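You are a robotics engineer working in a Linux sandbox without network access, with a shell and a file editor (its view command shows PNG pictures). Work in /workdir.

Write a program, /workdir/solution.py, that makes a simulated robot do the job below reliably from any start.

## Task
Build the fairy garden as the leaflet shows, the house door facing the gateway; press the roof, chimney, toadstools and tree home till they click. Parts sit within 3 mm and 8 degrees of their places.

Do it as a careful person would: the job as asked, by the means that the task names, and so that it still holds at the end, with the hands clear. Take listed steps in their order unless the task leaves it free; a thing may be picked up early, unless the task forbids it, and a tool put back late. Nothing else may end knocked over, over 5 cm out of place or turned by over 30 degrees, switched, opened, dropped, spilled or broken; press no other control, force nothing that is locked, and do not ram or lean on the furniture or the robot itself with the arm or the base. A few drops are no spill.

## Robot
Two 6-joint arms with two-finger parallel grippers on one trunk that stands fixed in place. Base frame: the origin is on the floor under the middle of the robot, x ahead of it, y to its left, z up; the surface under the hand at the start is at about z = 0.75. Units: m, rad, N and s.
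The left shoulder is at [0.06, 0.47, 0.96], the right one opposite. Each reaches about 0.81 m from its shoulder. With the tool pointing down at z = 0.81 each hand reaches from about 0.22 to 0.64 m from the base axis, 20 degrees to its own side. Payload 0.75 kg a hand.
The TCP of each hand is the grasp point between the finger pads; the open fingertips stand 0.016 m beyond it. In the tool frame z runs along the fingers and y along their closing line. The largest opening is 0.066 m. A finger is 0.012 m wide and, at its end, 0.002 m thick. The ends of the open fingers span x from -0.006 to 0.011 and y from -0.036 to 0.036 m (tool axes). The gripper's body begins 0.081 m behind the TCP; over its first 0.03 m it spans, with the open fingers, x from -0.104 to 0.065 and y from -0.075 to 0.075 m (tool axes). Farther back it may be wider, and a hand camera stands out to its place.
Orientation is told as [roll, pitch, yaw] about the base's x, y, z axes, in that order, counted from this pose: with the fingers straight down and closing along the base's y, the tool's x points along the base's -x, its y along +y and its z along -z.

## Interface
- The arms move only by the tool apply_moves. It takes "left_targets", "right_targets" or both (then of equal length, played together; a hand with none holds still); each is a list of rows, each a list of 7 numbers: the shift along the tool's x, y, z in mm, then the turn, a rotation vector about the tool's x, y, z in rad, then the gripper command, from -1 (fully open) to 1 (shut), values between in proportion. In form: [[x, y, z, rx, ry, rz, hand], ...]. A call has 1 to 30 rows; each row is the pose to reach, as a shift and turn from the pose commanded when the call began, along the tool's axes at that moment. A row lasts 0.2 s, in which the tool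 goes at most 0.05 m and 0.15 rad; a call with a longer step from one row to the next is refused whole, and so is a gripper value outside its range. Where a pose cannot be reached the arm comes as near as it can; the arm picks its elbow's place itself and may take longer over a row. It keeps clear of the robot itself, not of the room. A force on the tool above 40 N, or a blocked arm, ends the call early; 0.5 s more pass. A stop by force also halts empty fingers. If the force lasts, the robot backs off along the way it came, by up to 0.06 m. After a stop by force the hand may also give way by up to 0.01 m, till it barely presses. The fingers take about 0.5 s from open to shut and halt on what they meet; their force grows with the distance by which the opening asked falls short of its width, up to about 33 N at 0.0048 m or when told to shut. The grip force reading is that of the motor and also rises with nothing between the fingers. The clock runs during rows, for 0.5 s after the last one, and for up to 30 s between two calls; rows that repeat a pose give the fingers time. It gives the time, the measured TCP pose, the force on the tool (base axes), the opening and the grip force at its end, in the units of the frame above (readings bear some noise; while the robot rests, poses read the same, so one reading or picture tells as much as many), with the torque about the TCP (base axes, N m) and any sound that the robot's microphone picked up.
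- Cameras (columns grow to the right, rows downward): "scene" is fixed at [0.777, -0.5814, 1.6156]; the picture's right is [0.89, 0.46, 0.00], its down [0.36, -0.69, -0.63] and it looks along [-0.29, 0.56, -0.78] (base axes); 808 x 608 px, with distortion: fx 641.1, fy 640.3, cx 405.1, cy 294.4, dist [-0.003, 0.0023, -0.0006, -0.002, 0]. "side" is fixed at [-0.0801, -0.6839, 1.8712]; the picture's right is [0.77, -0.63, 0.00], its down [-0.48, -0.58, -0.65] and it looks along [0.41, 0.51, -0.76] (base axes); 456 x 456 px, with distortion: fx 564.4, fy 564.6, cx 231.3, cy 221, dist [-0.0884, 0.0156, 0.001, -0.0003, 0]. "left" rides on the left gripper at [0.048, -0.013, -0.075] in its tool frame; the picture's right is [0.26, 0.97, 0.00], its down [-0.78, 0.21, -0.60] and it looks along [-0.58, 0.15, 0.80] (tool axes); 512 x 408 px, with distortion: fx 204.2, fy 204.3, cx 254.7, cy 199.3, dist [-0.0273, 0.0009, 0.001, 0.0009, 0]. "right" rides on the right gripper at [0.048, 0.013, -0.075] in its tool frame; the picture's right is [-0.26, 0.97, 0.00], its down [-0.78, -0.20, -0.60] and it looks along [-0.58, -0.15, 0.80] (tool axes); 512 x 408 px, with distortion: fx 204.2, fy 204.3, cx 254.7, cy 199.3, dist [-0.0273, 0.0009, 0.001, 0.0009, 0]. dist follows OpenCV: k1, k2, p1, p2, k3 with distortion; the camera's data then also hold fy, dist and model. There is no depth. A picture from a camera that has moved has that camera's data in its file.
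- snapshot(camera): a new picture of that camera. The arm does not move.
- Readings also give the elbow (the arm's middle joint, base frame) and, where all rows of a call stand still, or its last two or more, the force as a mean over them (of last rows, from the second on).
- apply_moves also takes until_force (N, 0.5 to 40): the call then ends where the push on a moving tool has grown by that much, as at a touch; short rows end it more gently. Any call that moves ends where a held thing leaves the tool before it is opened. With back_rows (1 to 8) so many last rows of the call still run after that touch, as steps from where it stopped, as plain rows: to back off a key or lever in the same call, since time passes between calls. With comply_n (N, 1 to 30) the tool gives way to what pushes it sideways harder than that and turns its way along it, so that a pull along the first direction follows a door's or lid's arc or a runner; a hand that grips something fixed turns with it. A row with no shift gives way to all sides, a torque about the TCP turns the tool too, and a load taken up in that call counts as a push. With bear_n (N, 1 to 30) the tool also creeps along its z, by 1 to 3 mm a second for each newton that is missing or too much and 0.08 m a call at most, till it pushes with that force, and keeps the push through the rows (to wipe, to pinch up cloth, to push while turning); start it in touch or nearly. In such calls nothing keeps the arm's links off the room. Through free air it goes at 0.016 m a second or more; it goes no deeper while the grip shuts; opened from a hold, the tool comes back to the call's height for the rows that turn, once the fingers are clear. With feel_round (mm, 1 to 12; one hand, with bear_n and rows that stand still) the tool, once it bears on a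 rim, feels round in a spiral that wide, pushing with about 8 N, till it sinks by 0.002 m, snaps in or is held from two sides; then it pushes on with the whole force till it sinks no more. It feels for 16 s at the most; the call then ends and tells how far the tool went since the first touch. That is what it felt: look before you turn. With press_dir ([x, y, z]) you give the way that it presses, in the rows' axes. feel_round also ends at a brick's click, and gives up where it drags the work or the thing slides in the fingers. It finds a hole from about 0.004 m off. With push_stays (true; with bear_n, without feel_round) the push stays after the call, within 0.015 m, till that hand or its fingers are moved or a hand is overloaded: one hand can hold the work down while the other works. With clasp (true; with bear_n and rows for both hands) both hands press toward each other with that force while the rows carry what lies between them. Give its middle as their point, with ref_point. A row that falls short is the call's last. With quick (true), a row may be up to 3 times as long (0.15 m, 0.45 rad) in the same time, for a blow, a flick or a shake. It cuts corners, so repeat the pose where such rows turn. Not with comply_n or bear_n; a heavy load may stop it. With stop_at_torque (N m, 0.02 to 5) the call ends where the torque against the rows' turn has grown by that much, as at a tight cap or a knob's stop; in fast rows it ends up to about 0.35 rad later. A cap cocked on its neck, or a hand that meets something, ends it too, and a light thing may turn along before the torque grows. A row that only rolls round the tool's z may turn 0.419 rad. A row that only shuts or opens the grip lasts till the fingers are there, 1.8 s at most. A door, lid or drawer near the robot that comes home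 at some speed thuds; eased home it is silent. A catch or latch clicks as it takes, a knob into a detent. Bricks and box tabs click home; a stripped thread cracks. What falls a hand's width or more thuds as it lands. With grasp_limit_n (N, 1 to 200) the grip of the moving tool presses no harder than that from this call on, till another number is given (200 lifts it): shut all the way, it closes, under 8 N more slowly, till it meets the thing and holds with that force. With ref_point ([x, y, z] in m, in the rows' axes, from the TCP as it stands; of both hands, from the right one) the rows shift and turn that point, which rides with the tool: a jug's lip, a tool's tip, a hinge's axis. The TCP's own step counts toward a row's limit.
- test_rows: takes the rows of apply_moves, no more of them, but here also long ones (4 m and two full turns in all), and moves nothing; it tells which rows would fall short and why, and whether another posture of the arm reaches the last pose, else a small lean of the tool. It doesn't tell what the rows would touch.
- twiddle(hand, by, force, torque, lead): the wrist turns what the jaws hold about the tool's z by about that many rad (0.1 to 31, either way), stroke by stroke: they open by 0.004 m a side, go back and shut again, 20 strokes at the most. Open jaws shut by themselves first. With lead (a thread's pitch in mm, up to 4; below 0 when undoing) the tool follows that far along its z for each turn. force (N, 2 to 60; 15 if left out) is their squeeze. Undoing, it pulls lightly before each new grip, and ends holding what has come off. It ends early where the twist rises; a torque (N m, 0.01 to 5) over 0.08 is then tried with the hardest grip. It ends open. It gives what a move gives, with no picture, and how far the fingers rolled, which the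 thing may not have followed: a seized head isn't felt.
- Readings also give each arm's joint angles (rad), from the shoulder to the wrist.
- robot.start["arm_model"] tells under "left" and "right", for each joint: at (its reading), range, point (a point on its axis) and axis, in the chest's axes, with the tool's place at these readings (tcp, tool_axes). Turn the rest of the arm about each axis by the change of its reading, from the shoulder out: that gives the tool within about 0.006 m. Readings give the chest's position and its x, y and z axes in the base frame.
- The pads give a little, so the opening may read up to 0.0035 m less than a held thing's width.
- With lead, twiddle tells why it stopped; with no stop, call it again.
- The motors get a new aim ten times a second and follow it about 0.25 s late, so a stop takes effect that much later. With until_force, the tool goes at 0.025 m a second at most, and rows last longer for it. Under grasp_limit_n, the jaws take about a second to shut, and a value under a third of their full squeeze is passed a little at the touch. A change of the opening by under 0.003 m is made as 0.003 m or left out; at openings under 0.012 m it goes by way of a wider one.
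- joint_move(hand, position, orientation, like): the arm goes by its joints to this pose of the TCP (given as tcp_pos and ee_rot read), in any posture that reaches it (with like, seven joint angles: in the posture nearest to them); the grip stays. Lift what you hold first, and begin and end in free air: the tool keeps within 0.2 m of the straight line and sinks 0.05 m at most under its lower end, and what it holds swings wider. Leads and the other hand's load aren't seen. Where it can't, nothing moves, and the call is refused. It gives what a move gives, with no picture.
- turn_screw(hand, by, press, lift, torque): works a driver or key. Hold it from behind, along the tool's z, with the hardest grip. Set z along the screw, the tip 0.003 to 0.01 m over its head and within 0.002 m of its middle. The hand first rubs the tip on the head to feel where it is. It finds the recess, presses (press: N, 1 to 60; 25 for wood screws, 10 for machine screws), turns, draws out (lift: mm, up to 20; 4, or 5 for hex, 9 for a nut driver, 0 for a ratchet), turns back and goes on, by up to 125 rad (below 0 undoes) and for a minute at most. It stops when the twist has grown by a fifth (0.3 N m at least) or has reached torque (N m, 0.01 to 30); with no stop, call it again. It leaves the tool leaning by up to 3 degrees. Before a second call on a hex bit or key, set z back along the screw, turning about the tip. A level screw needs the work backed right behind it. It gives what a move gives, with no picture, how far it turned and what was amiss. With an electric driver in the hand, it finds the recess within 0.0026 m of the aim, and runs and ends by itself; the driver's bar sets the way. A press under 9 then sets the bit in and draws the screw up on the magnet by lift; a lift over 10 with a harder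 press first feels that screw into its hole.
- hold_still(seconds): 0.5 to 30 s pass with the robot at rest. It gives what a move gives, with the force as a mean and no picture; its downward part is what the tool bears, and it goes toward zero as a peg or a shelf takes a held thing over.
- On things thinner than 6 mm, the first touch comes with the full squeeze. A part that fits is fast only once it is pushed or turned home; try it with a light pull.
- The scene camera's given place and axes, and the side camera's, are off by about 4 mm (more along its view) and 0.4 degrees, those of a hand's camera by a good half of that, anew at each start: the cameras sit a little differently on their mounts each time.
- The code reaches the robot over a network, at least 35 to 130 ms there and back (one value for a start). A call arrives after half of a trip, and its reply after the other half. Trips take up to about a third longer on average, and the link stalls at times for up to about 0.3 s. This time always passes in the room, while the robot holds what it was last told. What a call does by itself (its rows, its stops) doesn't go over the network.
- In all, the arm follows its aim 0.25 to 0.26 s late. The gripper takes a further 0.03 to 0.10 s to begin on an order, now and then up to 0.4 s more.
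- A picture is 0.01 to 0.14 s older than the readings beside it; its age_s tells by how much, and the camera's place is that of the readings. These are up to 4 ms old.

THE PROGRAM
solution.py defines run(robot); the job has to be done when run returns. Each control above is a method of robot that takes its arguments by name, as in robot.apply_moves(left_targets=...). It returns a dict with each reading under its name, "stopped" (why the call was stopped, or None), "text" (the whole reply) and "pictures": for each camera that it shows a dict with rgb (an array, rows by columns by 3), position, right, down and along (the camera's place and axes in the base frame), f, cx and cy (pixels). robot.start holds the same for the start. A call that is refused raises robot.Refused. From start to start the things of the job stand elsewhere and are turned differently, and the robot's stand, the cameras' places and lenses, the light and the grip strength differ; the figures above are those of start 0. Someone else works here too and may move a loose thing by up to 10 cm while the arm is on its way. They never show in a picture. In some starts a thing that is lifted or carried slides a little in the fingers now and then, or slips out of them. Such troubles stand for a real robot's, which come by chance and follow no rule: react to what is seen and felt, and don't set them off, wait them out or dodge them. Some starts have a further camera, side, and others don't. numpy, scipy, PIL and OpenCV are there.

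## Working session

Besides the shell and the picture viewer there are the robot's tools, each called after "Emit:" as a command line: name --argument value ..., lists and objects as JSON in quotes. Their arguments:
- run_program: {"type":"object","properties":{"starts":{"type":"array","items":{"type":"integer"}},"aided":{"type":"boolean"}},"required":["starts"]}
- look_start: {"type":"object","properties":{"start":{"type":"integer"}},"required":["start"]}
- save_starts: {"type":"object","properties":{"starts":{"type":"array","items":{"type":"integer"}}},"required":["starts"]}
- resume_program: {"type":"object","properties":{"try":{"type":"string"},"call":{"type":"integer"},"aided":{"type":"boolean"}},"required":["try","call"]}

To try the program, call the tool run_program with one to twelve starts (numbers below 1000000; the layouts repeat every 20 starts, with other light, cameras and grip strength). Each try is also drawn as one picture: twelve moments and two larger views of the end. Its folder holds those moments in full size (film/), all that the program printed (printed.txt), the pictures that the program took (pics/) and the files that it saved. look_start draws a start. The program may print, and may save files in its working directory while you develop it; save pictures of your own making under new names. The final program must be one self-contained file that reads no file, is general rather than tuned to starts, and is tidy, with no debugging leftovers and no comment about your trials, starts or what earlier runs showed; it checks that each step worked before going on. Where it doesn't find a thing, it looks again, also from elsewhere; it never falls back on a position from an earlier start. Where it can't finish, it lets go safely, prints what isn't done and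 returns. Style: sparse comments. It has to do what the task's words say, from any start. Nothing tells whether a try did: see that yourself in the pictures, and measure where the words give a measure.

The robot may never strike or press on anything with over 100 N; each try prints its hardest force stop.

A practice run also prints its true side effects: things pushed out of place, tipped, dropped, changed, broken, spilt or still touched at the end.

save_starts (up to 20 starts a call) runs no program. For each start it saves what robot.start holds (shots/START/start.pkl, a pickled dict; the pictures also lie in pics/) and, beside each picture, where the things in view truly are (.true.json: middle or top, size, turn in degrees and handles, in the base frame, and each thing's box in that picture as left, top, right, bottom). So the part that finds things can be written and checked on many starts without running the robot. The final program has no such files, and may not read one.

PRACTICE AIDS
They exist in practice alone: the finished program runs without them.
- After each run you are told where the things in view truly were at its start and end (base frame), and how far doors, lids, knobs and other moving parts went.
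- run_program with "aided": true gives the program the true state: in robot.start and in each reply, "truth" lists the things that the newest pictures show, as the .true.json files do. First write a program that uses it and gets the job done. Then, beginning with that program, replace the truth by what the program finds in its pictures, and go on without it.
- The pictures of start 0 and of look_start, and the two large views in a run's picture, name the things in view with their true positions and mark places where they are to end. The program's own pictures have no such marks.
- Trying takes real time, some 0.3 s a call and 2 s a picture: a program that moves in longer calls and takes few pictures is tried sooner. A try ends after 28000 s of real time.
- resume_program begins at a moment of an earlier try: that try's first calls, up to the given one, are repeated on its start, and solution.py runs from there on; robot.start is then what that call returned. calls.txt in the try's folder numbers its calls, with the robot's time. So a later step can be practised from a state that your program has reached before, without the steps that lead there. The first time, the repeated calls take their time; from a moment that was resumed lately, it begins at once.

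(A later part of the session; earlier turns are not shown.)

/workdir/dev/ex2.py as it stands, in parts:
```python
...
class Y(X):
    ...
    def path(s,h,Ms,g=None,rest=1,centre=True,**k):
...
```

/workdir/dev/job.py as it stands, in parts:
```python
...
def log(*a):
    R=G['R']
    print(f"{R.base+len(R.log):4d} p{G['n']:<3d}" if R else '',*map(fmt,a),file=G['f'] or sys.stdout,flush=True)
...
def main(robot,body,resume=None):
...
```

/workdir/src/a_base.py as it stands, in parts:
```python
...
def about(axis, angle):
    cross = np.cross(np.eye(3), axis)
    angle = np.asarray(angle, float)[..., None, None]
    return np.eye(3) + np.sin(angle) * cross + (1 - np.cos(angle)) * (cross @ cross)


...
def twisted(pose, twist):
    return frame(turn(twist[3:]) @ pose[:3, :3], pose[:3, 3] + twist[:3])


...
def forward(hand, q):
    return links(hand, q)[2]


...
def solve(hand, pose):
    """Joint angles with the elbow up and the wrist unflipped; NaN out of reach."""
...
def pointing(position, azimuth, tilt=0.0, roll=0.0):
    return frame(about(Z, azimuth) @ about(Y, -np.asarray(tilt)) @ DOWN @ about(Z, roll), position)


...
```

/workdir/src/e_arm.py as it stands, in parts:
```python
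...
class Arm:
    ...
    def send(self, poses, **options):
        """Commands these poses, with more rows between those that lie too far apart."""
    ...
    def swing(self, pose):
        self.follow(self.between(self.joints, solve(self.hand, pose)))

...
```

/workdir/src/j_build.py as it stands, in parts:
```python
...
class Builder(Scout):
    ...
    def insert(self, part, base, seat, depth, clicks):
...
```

Emit:
resume_program --try "018_start60" --call 228 --aided true

```text
start 60: the program ran to its end; ended at 535 s after 62 calls; force stops 0; side effects: garden roof is still touched; picture: runs/019_start60/film.png
truly, at the start (base frame, m): garden saucer middle [0.539, 0.013, 0.767], turned -94.0 degrees; pot house middle [0.506, -0.404, 0.777], turned -88.0 degrees; round stepping stone middle [0.436, -0.342, 0.758], turned 97.0 degrees; square stepping stone middle [0.556, -0.168, 0.758], turned -123.0 degrees; three-sided stepping stone middle [0.507, -0.161, 0.758], turned 79.0 degrees; little flower pot middle [0.708, -0.285, 0.769], turned 154.0 degrees; fence panel middle [0.422, 0.335, 0.78], turned -93.0 degrees; fence panel middle [0.467, 0.333, 0.78], turned -93.0 degrees; fence panel middle [0.512, 0.331, 0.78], turned -93.0 degrees; garden gateway middle [0.557, 0.329, 0.798], turned -93.0 degrees; house roof middle [0.426, -0.239, 0.768], turned 21.0 degrees; chimney middle [0.354, 0.378, 0.756], turned 162.0 degrees; tall stalk middle [0.626, 0.196, 0.757], turned 53.0 degrees; red toadstool cap middle [0.358, -0.066, 0.76], turned -125.0 degrees; short stalk middle [0.628, 0.397, 0.757], turned -4.0 degrees; orange toadstool cap middle [0.268, -0.263, 0.759], turned -140.0 degrees
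truly, at the end (base frame, m): garden saucer middle [0.358, 0.009, 0.767], turned -99.0 degrees; pot house middle [0.42, 0.024, 0.798], turned -86.0 degrees; round stepping stone middle [0.364, 0.033, 0.779], turned 42.0 degrees; square stepping stone middle [0.328, 0.036, 0.779], turned 171.0 degrees; three-sided stepping stone middle [0.292, 0.023, 0.779], turned 20.0 degrees; little flower pot middle [0.708, -0.285, 0.769], turned 154.0 degrees; fence panel middle [0.422, 0.335, 0.78], turned -93.0 degrees; fence panel middle [0.467, 0.333, 0.78], turned -93.0 degrees; fence panel middle [0.512, 0.331, 0.78], turned -93.0 degrees; garden gateway middle [0.557, 0.329, 0.798], turned -93.0 degrees; house roof middle [0.421, 0.025, 0.838], turned -44.0 degrees; chimney middle [0.354, 0.378, 0.756], turned 162.0 degrees; tall stalk middle [0.626, 0.196, 0.757], turned 53.0 degrees; red toadstool cap middle [0.543, -0.269, 0.76], turned 129.0 degrees; short stalk middle [0.628, 0.397, 0.757], turned -4.0 degrees; orange toadstool cap middle [0.268, -0.263, 0.759], turned -140.0 degrees
 move.goal, depth, clicks)
           ~~~~~~~~~~~^^^^^^^^^^^^^^^^^^^^^^^^^^^^^^^^^^^^^^^^^^^^^^^^^^^^^^^^^^^
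  File "/workdir/src/j_build.py", line 237, in insert
    clicked = self.plunge(part, base.pose @ seat, depth, clicks)
  File "solution.py", line 18, in plunge
    raise Done
<run_path>.Done
```

```bash
cd /workdir/runs && ls -d 019*; cut -c1-330 019*/dev.txt | grep -v -e '^left' -e '^chest' | head -60
```

```text
019_start60
 228 p0   ===== roof clock 359.70 cpu 1
 231 p1   study roof 1.91/1 1.54/2 1.09/6 0.32/9 0.30/17
 231 p1     examine 0.85
 231 p1   direct roof right 0.50 left inf 0.2 right 0.0 0.4
 239 p2   pick roof right tilt 15.46 shift [-0.3 0.2 1.8] off [-0.2 -0.2 0.2 1.6 -4.9 -3.0] width 56.60 58.00
 244 p4     in hand 0.75 [1.7 1.7 0.4 -9.8 2.1 5.4]
 248 p6     in hand 0.75 [0.9 1.7 -0.4 -9.0 1.0 4.6]
 248 p6     at [-0.5 -1.4 1.3 -4.2 15.8 -0.7] | true-est [0.2 0.3 0.3] yaw 53 tilt 2 z 75.0
 249 p6     at [-0.2 -1.4 0.6 -4.0 15.6 -0.8] | true-est [0.3 0.1 0.0] yaw 53 tilt 2 z 74.0
 250 p6     at [-0.3 0.8 -0.6 7.4 15.9 0.3] | true-est [0.2 0.1 0.3] yaw 53 tilt 2 z 73.0
 251 p6     at [2.0 0.3 2.8 1.6 6.9 2.8] | true-est [0.8 0.1 -0.2] yaw 53 tilt 1 z 77.0
 252 p6     at [0.7 0.4 2.6 2.7 13.8 1.5] | true-est [-0.2 0.2 -0.0] yaw 53 tilt 2 z 77.0
 253 p6     at [-0.0 0.3 4.7 1.7 18.7 0.8] | true-est [-0.1 -0.3 -0.0] yaw 53 tilt 2 z 78.0
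 254 p6     at [0.9 1.3 3.4 3.6 15.0 2.3] | true-est [-0.2 -0.1 0.3] yaw 53 tilt 2 z 77.0
 260 p6   STOP stopped in row 2 (right hand): it sank and bears again, or is held from two sides; the commanded pose is now the measured one
 260 p6      # the right tool went since the first touch [-0.0013, -0.001, -0.0055]
 260 p6   M stopped in row 2 (right hand): it sank and bears again, or is held from two sides; the commanded pose is now the measured one
 260 p6   FEEL from [1.4 0.0 -0.3] to [1.3 1.4 -5.3 27.1 -26.2 4.3] F [0.3 -1.3 1.5] t 9.10
 260 p6   clock: 417.8
right_tcp_pos: [0.4209, 0.0293, 0.8434]
right_ee_rot: [0.009, -0.317, 0.658]
right_wrist_force: [0.3, -1.3, 1.5]
right_mean force: [-0.42, -0.87, 5.69]
right_moment: [-0.05, 0.03, 0.03]
right_width: 0.0566
right_grasp_force: 30.8
right_joint angles: [0.974, 0.86, 0.0, 0.972, -0.105, 1.007, 0.356]
right_elbow: [0.2102, -0.2498, 1.1111]
right joints allow a turn about the tool's z of: [2.618, -3.316]
the right tool went since the first touch: [-0.0013, -0.001, -0.0055]
stopped in row 2 (right hand): it sank and bears again, or is held from two sides; the commanded pose is now the measured one
 265 p6      # the right tool went since the first touch [0.0004, 0.0008, -0.0009]
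 265 p6   FEEL from [2.0 3.9 2.6] to [3.9 7.4 -0.7 12.8 -11.1 9.1] F [-2.1 -1.3 4.0] t 17.60
 270 p6      # the right tool went since the first touch [-0.0004, -0.0003, -0.002]
 270 p6   FEEL from [-0.6 -2.2 -0.9] to [1.5 1.7 -8.1 36.4 -24.3 -1.1] F [1.2 2.8 8.7] t 18.80
 275 p6      # the right tool went since the first touch [-0.0029, -0.0037, -0.0008]
 275 p6   FEEL from [1.3 -4.1 -3.1] to [0.1 -2.3 -8.8 25.1 -20.6 -17.7] F [-0.6 -1.1 4.8] t 18.20
 280 p6      # the right tool went since the first touch [-0.0022, -0.0062, -0.0009]
 280 p6   FEEL from [2.2 2.9 0.9] to [2.7 0.5 -4.5 29.7 -13.8 7.5] F [-2.5 -3.1 4.7] t 17.80
 285 p6   STOP stopped in row 2 (right hand): it sank and bears again, or is held from two sides; the commanded pose is now the measured one
 285 p6      # the right tool went since the first touch [0.0018, 0.0007, -0.0062]
 285 p6   M stopped in row 2 (right hand): it sank and bears again, or is held from two sides; the commanded pose is now the measured one
 285 p6   FEEL from [-3.6 -2.3 1.9] to [1.9 2.7 -10.6 15.8 -26.4 7.3] F [0.0 -0.9 3.0] t 6.30
 290 p6   STOP stopped in row 2 (right hand): it sank and bears again, or is held from two sides; the commanded pose is now the measured one
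 290 p6      # the right tool went since the first touch [-0.0003, -0.0012, -0.0057]
 290 p6   M stopped in row 2 (right hand): it sank and bears again, or is held from two sides; the commanded pose is now the measured one
 290 p6   FEEL from [0.6 -0.0 3.3] to [2.5 1.6 -10.6 29.3 -19.4 -0.9] F [-0.4 0.1 1.7] t 5.80
 290 p6   CRASH Traceback (most recent call last):
  File "/workdir/dev/job.py", line 53, in main
    body(B)
    ~~~~^^^
  File "solution.py", line 20, in <lambda>
    def run(robot): main(robot,lambda B:B.build(),('018_start60',228))
                                        ~~~~~~~^^
  File "/workdir/src/j_build.py", line 299, in build
    if self.persist(self.install, self.named[name], self.named[base], seat, depth * MM, clicks):
       ~~~~~~~~~~~~^^^^^^^^^^^^^^^^^^^^^^^^^^^^^^^^^^^^^^^^^^^^^^^^^^^^^^^^^^^^^^^^^^^^^^^^^^^^
  File "/workdir/src/j_build.py", line 284, in persist
    action(*arguments)
    ~~~~~~^^^^^^^^^^^^
```

```bash
cd /workdir && cat > solution.py <<'E'
import os; os.environ['OMP_NUM_THREADS']=os.environ['OPENBLAS_NUM_THREADS']='1'
import sys; sys.path.insert(0,'/workdir/dev')
from job import *
def body(B):
    a=B.arms['right']; M=pointing([0.42,-0.1,0.9],0.6,0.3)
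    for name,tw in (('roty',np.r_[0,0,0,about(Z,0.6)@Y*0.002]),('down',np.r_[0,0,-0.0003,0,0,0]),('side',np.r_[about(Z,0.8)@Y*0.0003,0,0,0]),('j5',None)):
        a.swing(M); c=a.command; q=solve('right',c); out=[]
        step=(lambda k:twisted(c,tw*k)) if tw is not None else (lambda k:forward('right',q+np.eye(6)[4]*0.0015*k))
        a.send([step(k) for k in (20,40,55,60)]); p0=forward('right',a.q)
        for k in range(61,81):
            a.send([step(k)]); out.append(gap(p0,forward('right',a.q))/MM)
        out=np.array(out); log(name)
        for j in range(6):
            if np.ptp(out[:,j])>(0.5 if j<3 else 3): log('  ',j,out[:,j])
def run(robot): main(robot,body)
E
```

```text
(no output)
```

Emit:
run_program --starts '[60]' --aided true

```text
start 60: the program ran to its end; ended at 75 s after 88 calls; force stops 0; side effects: none; picture: runs/020_start60/film.png
truly, at the start (base frame, m): garden saucer middle [0.539, 0.013, 0.767], turned -94.0 degrees; pot house middle [0.506, -0.404, 0.777], turned -88.0 degrees; round stepping stone middle [0.436, -0.342, 0.758], turned 97.0 degrees; square stepping stone middle [0.556, -0.168, 0.758], turned -123.0 degrees; three-sided stepping stone middle [0.507, -0.161, 0.758], turned 79.0 degrees; little flower pot middle [0.708, -0.285, 0.769], turned 154.0 degrees; fence panel middle [0.422, 0.335, 0.78], turned -93.0 degrees; fence panel middle [0.467, 0.333, 0.78], turned -93.0 degrees; fence panel middle [0.512, 0.331, 0.78], turned -93.0 degrees; garden gateway middle [0.557, 0.329, 0.798], turned -93.0 degrees; house roof middle [0.426, -0.239, 0.768], turned 21.0 degrees; chimney middle [0.354, 0.378, 0.756], turned 162.0 degrees; tall stalk middle [0.626, 0.196, 0.757], turned 53.0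 degrees; red toadstool cap middle [0.358, -0.066, 0.76], turned -125.0 degrees; short stalk middle [0.628, 0.397, 0.757], turned -4.0 degrees; orange toadstool cap middle [0.268, -0.263, 0.759], turned -140.0 degrees
truly, at the end (base frame, m): garden saucer middle [0.539, 0.013, 0.767], turned -94.0 degrees; pot house middle [0.506, -0.404, 0.777], turned -88.0 degrees; round stepping stone middle [0.436, -0.342, 0.758], turned 97.0 degrees; square stepping stone middle [0.556, -0.168, 0.758], turned -123.0 degrees; three-sided stepping stone middle [0.507, -0.161, 0.758], turned 79.0 degrees; little flower pot middle [0.708, -0.285, 0.769], turned 154.0 degrees; fence panel middle [0.422, 0.335, 0.78], turned -93.0 degrees; fence panel middle [0.467, 0.333, 0.78], turned -93.0 degrees; fence panel middle [0.512, 0.331, 0.78], turned -93.0 degrees; garden gateway middle [0.557, 0.329, 0.798], turned -93.0 degrees; house roof middle [0.426, -0.239, 0.768], turned 21.0 degrees; chimney middle [0.354, 0.378, 0.756], turned 162.0 degrees; tall stalk middle [0.626, 0.196, 0.757], turned 53.0 degrees; red toadstool cap middle [0.358, -0.066, 0.76], turned -125.0 degrees; short stalk middle [0.628, 0.397, 0.757], turned -4.0 degrees; orange toadstool cap middle [0.268, -0.263, 0.759], turned -140.0 degrees
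```

```bash
cd /workdir/runs && cat 020*/dev.txt
```

```text
  22 p0   roty
  22 p0      0 [0.2 0.3 0.5 0.4 0.5 0.6 0.0 1.0 1.1 1.3 0.7 0.8 0.9 1.1 1.4 1.6 1.2 1.1 1.1 1.2]
  22 p0      1 [0.0 0.0 0.3 0.6 0.6 0.8 0.4 0.1 0.3 0.2 -0.3 -0.3 -0.2 -0.1 -0.0 0.3 -0.1 0.1 0.2 0.2]
  22 p0      2 [0.2 0.3 0.5 0.1 0.2 0.5 0.9 0.7 0.8 0.9 0.5 0.6 0.6 0.6 0.7 0.7 0.5 0.2 0.3 0.3]
  22 p0      3 [-0.0 0.1 0.7 -2.9 -2.8 -2.2 -6.7 -6.0 -5.9 -5.6 -10.7 -10.6 -10.4 -15.3 -14.8 -13.3 -15.1 -15.1 -19.6 -19.8]
  22 p0      4 [0.3 0.1 -0.6 4.6 4.4 3.8 10.1 10.8 10.7 10.5 16.2 16.0 15.8 20.1 19.9 18.9 20.8 22.8 27.3 27.6]
  44 p0   down
  44 p0      0 [-0.2 -0.2 -0.6 -0.7 -0.9 -0.8 -0.9 -1.1 -1.3 -1.2 -1.3 -1.3 -1.3 -1.4 -1.2 -1.3 -1.3 -1.4 -1.5 -1.6]
  44 p0      1 [-0.1 0.0 -0.6 -0.7 -0.8 -0.8 -0.9 -0.7 -0.9 -0.7 -0.7 -0.7 -0.6 -0.8 -0.3 -0.6 -0.6 -0.6 -0.7 -0.4]
  44 p0      2 [-0.3 -0.4 -1.5 -1.7 -1.9 -2.4 -2.5 -3.1 -3.4 -3.5 -3.6 -3.7 -3.7 -4.0 -4.2 -4.7 -4.8 -5.0 -5.1 -6.0]
  66 p0   side
  66 p0      0 [-0.0 0.2 0.4 -0.4 -0.4 -0.4 -1.1 -1.1 -1.1 -1.2 -1.3 -2.0 -1.9 -2.1 -2.0 -2.0 -2.1 -2.2 -2.3 -3.1]
  66 p0      1 [0.0 0.0 0.5 1.4 1.4 1.5 2.2 2.2 2.3 2.4 2.7 3.2 3.5 3.8 3.8 3.9 3.9 4.1 4.2 4.9]
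  66 p0      2 [0.3 0.5 0.8 1.1 1.3 1.4 1.5 1.9 2.0 2.2 2.4 2.5 2.7 2.8 3.0 3.1 3.3 3.4 3.5 3.7]
  66 p0      3 [0.4 0.1 1.5 2.3 2.5 2.8 2.7 3.3 3.5 3.7 4.6 5.0 5.4 4.7 5.2 5.5 5.8 6.4 6.7 6.7]
  66 p0      4 [-0.3 -1.8 -2.8 -2.9 -3.0 -3.2 -4.3 -4.6 -4.8 -4.9 -5.2 -5.0 -5.1 -6.3 -6.8 -7.0 -7.2 -6.9 -7.0 -7.9]
  88 p0   j5
  88 p0      0 [0.0 0.0 0.1 0.1 0.4 0.2 -0.3 -0.3 -0.3 -1.3 -1.3 -1.3 -1.3 -1.6 -1.9 -1.9 -1.9 -2.0 -1.9 -3.3]
  88 p0      1 [-0.1 -0.1 -0.2 -0.1 0.2 -0.0 -0.9 -0.9 -0.9 -2.4 -2.4 -2.5 -2.5 -2.8 -3.4 -3.4 -3.5 -3.5 -3.8 -5.5]
  88 p0      2 [-0.1 -0.1 -0.2 -0.2 -0.3 -0.5 -0.7 -0.7 -0.8 -1.6 -1.6 -1.6 -1.7 -1.9 -1.9 -1.9 -2.0 -2.1 -2.2 -2.7]
  88 p0      3 [-0.5 -0.5 -0.6 -0.6 1.6 1.3 -3.4 -3.6 -3.7 -11.1 -11.1 -11.1 -11.3 -12.8 -15.4 -15.5 -15.6 -15.8 -15.8 -24.0]
  88 p0      4 [-0.0 -0.0 -0.0 -0.1 -1.6 -1.2 1.0 1.2 1.2 7.7 7.7 7.7 7.9 9.3 11.2 11.3 11.4 11.6 11.9 19.2]
  88 p0      5 [0.1 0.1 -0.1 -0.1 0.0 0.0 0.2 0.2 0.2 -1.3 -1.3 -1.3 -1.3 -1.5 -1.8 -1.8 -1.9 -1.8 -2.3 -3.1]
  88 p0   END clock 75.20 cpu 1 MB 111
```

```bash
cd /workdir; ls; wc -l src/*.py dev/*.py; cat src/a_base.py src/b_shape.py
```

```text
dev
lib0.py
pics
runs
shots
solution.py
src
start0
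v
   137 src/a_base.py
   106 src/b_shape.py
   160 src/c_view.py
   210 src/d_kit.py
   189 src/e_arm.py
   118 src/f_room.py
   192 src/g_find.py
   128 src/h_job.py
   209 src/i_scout.py
   304 src/j_build.py
    22 dev/an.py
     9 dev/at.py
    30 dev/cal0.py
    21 dev/cal1.py
    23 dev/cal2.py
    25 dev/cal3.py
    27 dev/cam.py
    28 dev/cover.py
    19 dev/det.py
     2 dev/detshow.py
    29 dev/dyn0.py
    36 dev/dyn1.py
     7 dev/ed.py
    33 dev/ex.py
    36 dev/ex2.py
    33 dev/exp1.py
    18 dev/exp2.py
    10 dev/exp3.py
    17 dev/fr.py
    10 dev/fv.py
    12 dev/hull.py
    56 dev/job.py
    47 dev/kin.py
    15 dev/lf.py
    21 dev/parts0.py
    50 dev/parts1.py
    55 dev/rec.py
    35 dev/refine.py
    20 dev/replay.py
    47 dev/sau0.py
    24 dev/sau1.py
    12 dev/spot.py
    31 dev/src.py
    16 dev/stiff.py
    37 dev/sv.py
     5 dev/t.py
  2671 total
"""Builds the fairy garden: finds the parts, pulls the saucer within reach and fits them in the leaflet's order."""
from functools import cached_property
from itertools import product

import cv2
import numpy as np
from scipy.optimize import least_squares
from scipy.spatial import ConvexHull, cKDTree
from scipy.spatial.transform import Rotation

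MM = 0.001
TABLE = 0.75
HANDS = ("left", "right")
X, Y, Z = np.eye(3)


# ---------------------------------------------------------------- poses

def frame(rot=None, pos=(0, 0, 0)):
    rot, pos = np.eye(3) if rot is None else rot, np.asarray(pos, float)
    out = np.zeros(np.broadcast_shapes(rot.shape[:-2], pos.shape[:-1]) + (4, 4))
    out[..., :3, :3], out[..., :3, 3], out[..., 3, 3] = rot, pos, 1
    return out


def about(axis, angle):
    cross = np.cross(np.eye(3), axis)
    angle = np.asarray(angle, float)[..., None, None]
    return np.eye(3) + np.sin(angle) * cross + (1 - np.cos(angle)) * (cross @ cross)


def turn(vector):
    return Rotation.from_rotvec(vector).as_matrix()


def rotvec(rot):
    return Rotation.from_matrix(rot).as_rotvec()


def inverse(pose):
    rot = np.swapaxes(pose[..., :3, :3], -1, -2)
    return frame(rot, -(rot @ pose[..., :3, 3:])[..., 0])


def place(pose, points):
    return points @ np.swapaxes(pose[..., :3, :3], -1, -2) + pose[..., None, :3, 3]


def shifted(pose, by):
    return frame(pose[..., :3, :3], pose[..., :3, 3] + by)


def twisted(pose, twist):
    return frame(turn(twist[3:]) @ pose[:3, :3], pose[:3, 3] + twist[:3])


def gap(pose, other):
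    return np.r_[other[:3, 3] - pose[:3, 3], rotvec(other[:3, :3] @ pose[:3, :3].T)]


def norm(vectors):
    return np.linalg.norm(vectors, axis=-1)


def unit(vectors):
    return vectors / np.maximum(norm(vectors), 1e-12)[..., None]


def heading(vector):
    return np.arctan2(vector[..., 1], vector[..., 0])


def wrap(angle):
    return (angle + np.pi) % (2 * np.pi) - np.pi


def spread(shift, turning, pivot=(0, 0, 0), axes=np.eye(3)):
    """Columns: the twists of one standard deviation along and about the axes, turning about the pivot."""
    shifts, turns = axes * shift, axes * turning
    basis = np.block([[shifts, np.cross(pivot, turns.T).T], [np.zeros((3, 3)), turns]])
    return basis[:, np.any(basis != 0, axis=0)]


# ---------------------------------------------------------------- kinematics

UPPER, FORE, PALM, BEND = 0.30585, 0.3, 0.19974, 0.19595
SHOULDER = {"left": np.array([0.06, 0.47, 0.96]), "right": np.array([0.06, -0.47, 0.96])}
DOWN = np.diag([-1.0, 1, -1])
FLANGE = about(Y, np.pi / 2)


def links(hand, q):
    """Points on the six joint axes, those axes, and the tool's pose."""
    waist = about(Z, q[..., 0])
    elbow = SHOULDER[hand] + (waist @ about(Y, q[..., 1] + BEND))[..., 2] * UPPER
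    fore = waist @ about(Y, q[..., 1] + q[..., 2] - np.pi / 2)
    wrist = elbow + fore[..., 0] * FORE
    rolled = fore @ about(X, q[..., 3])
    tool = rolled @ about(Y, q[..., 4]) @ about(X, q[..., 5]) @ FLANGE
    points = np.stack([SHOULDER[hand] + 0 * elbow] * 2 + [elbow] + [wrist] * 3, -2)
    axes = np.stack([waist[..., 2], waist[..., 1], waist[..., 1], fore[..., 0], rolled[..., 1], tool[..., 2]], -2)
    return points, axes, frame(tool, wrist + tool[..., 2] * PALM)


def forward(hand, q):
    return links(hand, q)[2]


def jacobian(hand, q):
    points, axes, tool = links(hand, q)
    return np.hstack([np.cross(axes, tool[:3, 3] - points), axes]).T


def solve(hand, pose):
    """Joint angles with the elbow up and the wrist unflipped; NaN out of reach."""
    wrist = pose[..., :3, 3] - pose[..., :3, 2] * PALM - SHOULDER[hand]
    reach, waist = norm(wrist), heading(wrist)
    slope = np.arccos(wrist[..., 2] / reach)
    with np.errstate(invalid="ignore"):
        upper = slope - np.arccos((UPPER ** 2 + reach ** 2 - FORE ** 2) / (2 * UPPER * reach))
        fore = slope + np.arccos((FORE ** 2 + reach ** 2 - UPPER ** 2) / (2 * FORE * reach))
    rest = about(Y, np.pi / 2 - fore) @ about(Z, -waist) @ pose[..., :3, :3] @ FLANGE.T
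    return np.stack([waist, upper - BEND, fore - upper + BEND, np.arctan2(rest[..., 1, 0], -rest[..., 2, 0]),
                     np.arccos(np.clip(rest[..., 0, 0], -1, 1)), np.arctan2(rest[..., 0, 1], rest[..., 0, 2])], -1)


def pointing(position, azimuth, tilt=0.0, roll=0.0):
    return frame(about(Z, azimuth) @ about(Y, -np.asarray(tilt)) @ DOWN @ about(Z, roll), position)


def weight_load(hand, q):
    """Gravity's torque on each joint, in units of its effect on the hand alone."""
    points, axes, tool = links(hand, q)
    palm = 0.9 * tool[..., :3, 2] - 0.15 * tool[..., :3, 0]
    fore = palm + 3.5 * axes[..., 3, :]
    whole = fore + 5.5 * unit(points[..., 2, :] - points[..., 1, :])
    return np.sum(np.cross(np.stack([palm, whole, fore, palm, palm, palm], -2), -Z) * axes, -1)


# ---------------------------------------------------------------- shapes (given in mm)

ANY, DARK, GREEN = range(3)


def polygon(radius, sides=20, centre=(0, 0), phase=0.0):
    angles = phase + np.arange(sides) * 2 * np.pi / sides
    return centre + radius * np.c_[np.cos(angles), np.sin(angles)]


def level(outline, z):
    return np.c_[outline, np.full(len(outline), z)]


def lathe(*rings, sides=20, centre=(0, 0), phase=0.0):
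    return np.vstack([level(polygon(radius, sides, centre, phase), z) for radius, z in rings])


def box(xs, ys, zs):
    return np.array(list(product(xs, ys, zs)), float)


def marks(outline, z, kind, outward=0.0, upward=1.0):
    """Edges round a level outline that show from where the normal (outward, upward) faces."""
    start = level(outline, z) * MM
    end = np.roll(start, -1, 0)
    out = unit(np.cross(end - start, Z))
    normal = outward * out + upward * Z
    return np.column_stack([start, end, normal, normal, out, np.ones(len(out)), np.full(len(out), kind)])


def painted(points, normals):
    """Edges round a dark patch; its points run anticlockwise as seen from outside."""
    start = points * MM
    end = np.roll(start, -1, 0)
    return np.column_stack([start, end, normals, normals, unit(np.cross(end - start, normals)),
                            np.ones(len(end)), np.full(len(end), DARK)])


def slab(lower, upper, step):
    """Points over the faces of a block between two level rectangles (xs, ys, z)."""
    corners = np.array([box(xs, ys, [z]) for xs, ys, z in (lower, upper)]).reshape(2, 2, 2, 3)
    counts = [int(np.abs(np.diff(corners, axis=k)).max() / step) + 2 for k in range(3)]
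    shares = np.array([s for s in product(*(np.linspace(0, 1, n) for n in counts)) if 0 in s or 1 in s])
    return np.einsum("ni,nj,nk,ijkl->nl", *(np.c_[1 - s, s] for s in shares.T), corners)


class Shape:
    """A union of convex pieces, with further marks on it; its solids are what the arms keep clear of."""

    def __init__(self, pieces, extra=(), plain=True, solids=None):
        planes, edges = [], list(extra)
        for piece in pieces:
            hull = ConvexHull(piece * MM)
            normals = hull.equations[:, :3]
            face, corner = np.nonzero(hull.neighbors > np.arange(len(normals))[:, None])
            first, second = normals[face], normals[hull.neighbors[face, corner]]
            bend = np.sum(first * second, 1)
            ends = [hull.points[hull.simplices[face, (corner + k) % 3]] for k in (1, 2)]
            if plain:
                edges.append(np.column_stack([*ends, first, second, unit(first + second), bend < 0.75,
                                              np.full(len(bend), ANY)])[bend < 0.99999])
            planes.append(np.unique(hull.equations.round(6), axis=0))
        self.pieces = [piece * MM for piece in pieces]
        self.solids = [solid * MM for solid in solids or pieces]
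        self.corners = np.vstack(self.pieces)
        self.middle = (self.corners.min(0) + self.corners.max(0)) / 2
        self.radius = norm(self.corners - self.middle).max()
        self.planes = np.vstack(planes)
        self.starts = np.cumsum([0] + [len(p) for p in planes[:-1]])
        self.edges = np.vstack(edges)

    def depth(self, points):
        """How far each point lies inside."""
        return -np.maximum.reduceat(points @ self.planes[:, :3].T + self.planes[:, 3], self.starts, -1).min(-1)

    def crossed(self, origins, rays, near=0.0, far=1.0, margin=0.0):
        """Whether each origin + t * ray, near < t < far, passes through the shape."""
        height = (origins @ self.planes[:, :3].T + self.planes[:, 3] - margin).astype(np.float32)
        rate = (rays @ self.planes[:, :3].T).astype(np.float32)
        meet = -height / np.where(rate == 0, np.float32(1e-9), rate)
        enter = np.maximum.reduceat(np.where(rate < 0, meet, np.float32(near)), self.starts, 1)
        leave = np.minimum.reduceat(np.where(rate < 0, np.float32(far), meet), self.starts, 1)
        return np.any(np.maximum(enter, near) < np.minimum(leave, far), 1)

    def outline(self, eye, step, most):
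        """Points on the edges that show from the eye: place, direction, outward side, kind, and if on the silhouette."""
        start, end, first, second, out = (self.edges[:, k:k + 3] for k in range(0, 15, 3))
        sight = eye - start
        front = np.c_[np.sum(sight * first, 1), np.sum(sight * second, 1)] > 0
        rim = front[:, 0] != front[:, 1]
        shown = rim | front[:, 0] & (self.edges[:, 15] > 0)
        density = np.where(self.edges[:, 16] == GREEN, 0.2, 1)
        length = np.cumsum(shown * density * norm(np.cross(end - start, sight)) / np.sum(sight ** 2, 1))
        count = int(np.clip(length[-1] / step, 12, most))
        along = (np.arange(count) + 0.5) * length[-1] / count
        k = np.searchsorted(length, along)
        share = (length[k] - along) / np.maximum(np.diff(length, prepend=0)[k], 1e-12)
        points = end[k] + (start[k] - end[k]) * share[:, None]
        lifted = points + out[k] * 0.0002
        painted = np.all(first[k] == second[k], 1)
        seen = painted | ~self.crossed(lifted, eye - lifted)
        outer = rim[k] & ~self.crossed(lifted, lifted - eye)
        return [a[seen] for a in (points, unit(end - start)[k], out[k], self.edges[k, 16].astype(int), outer)]
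```

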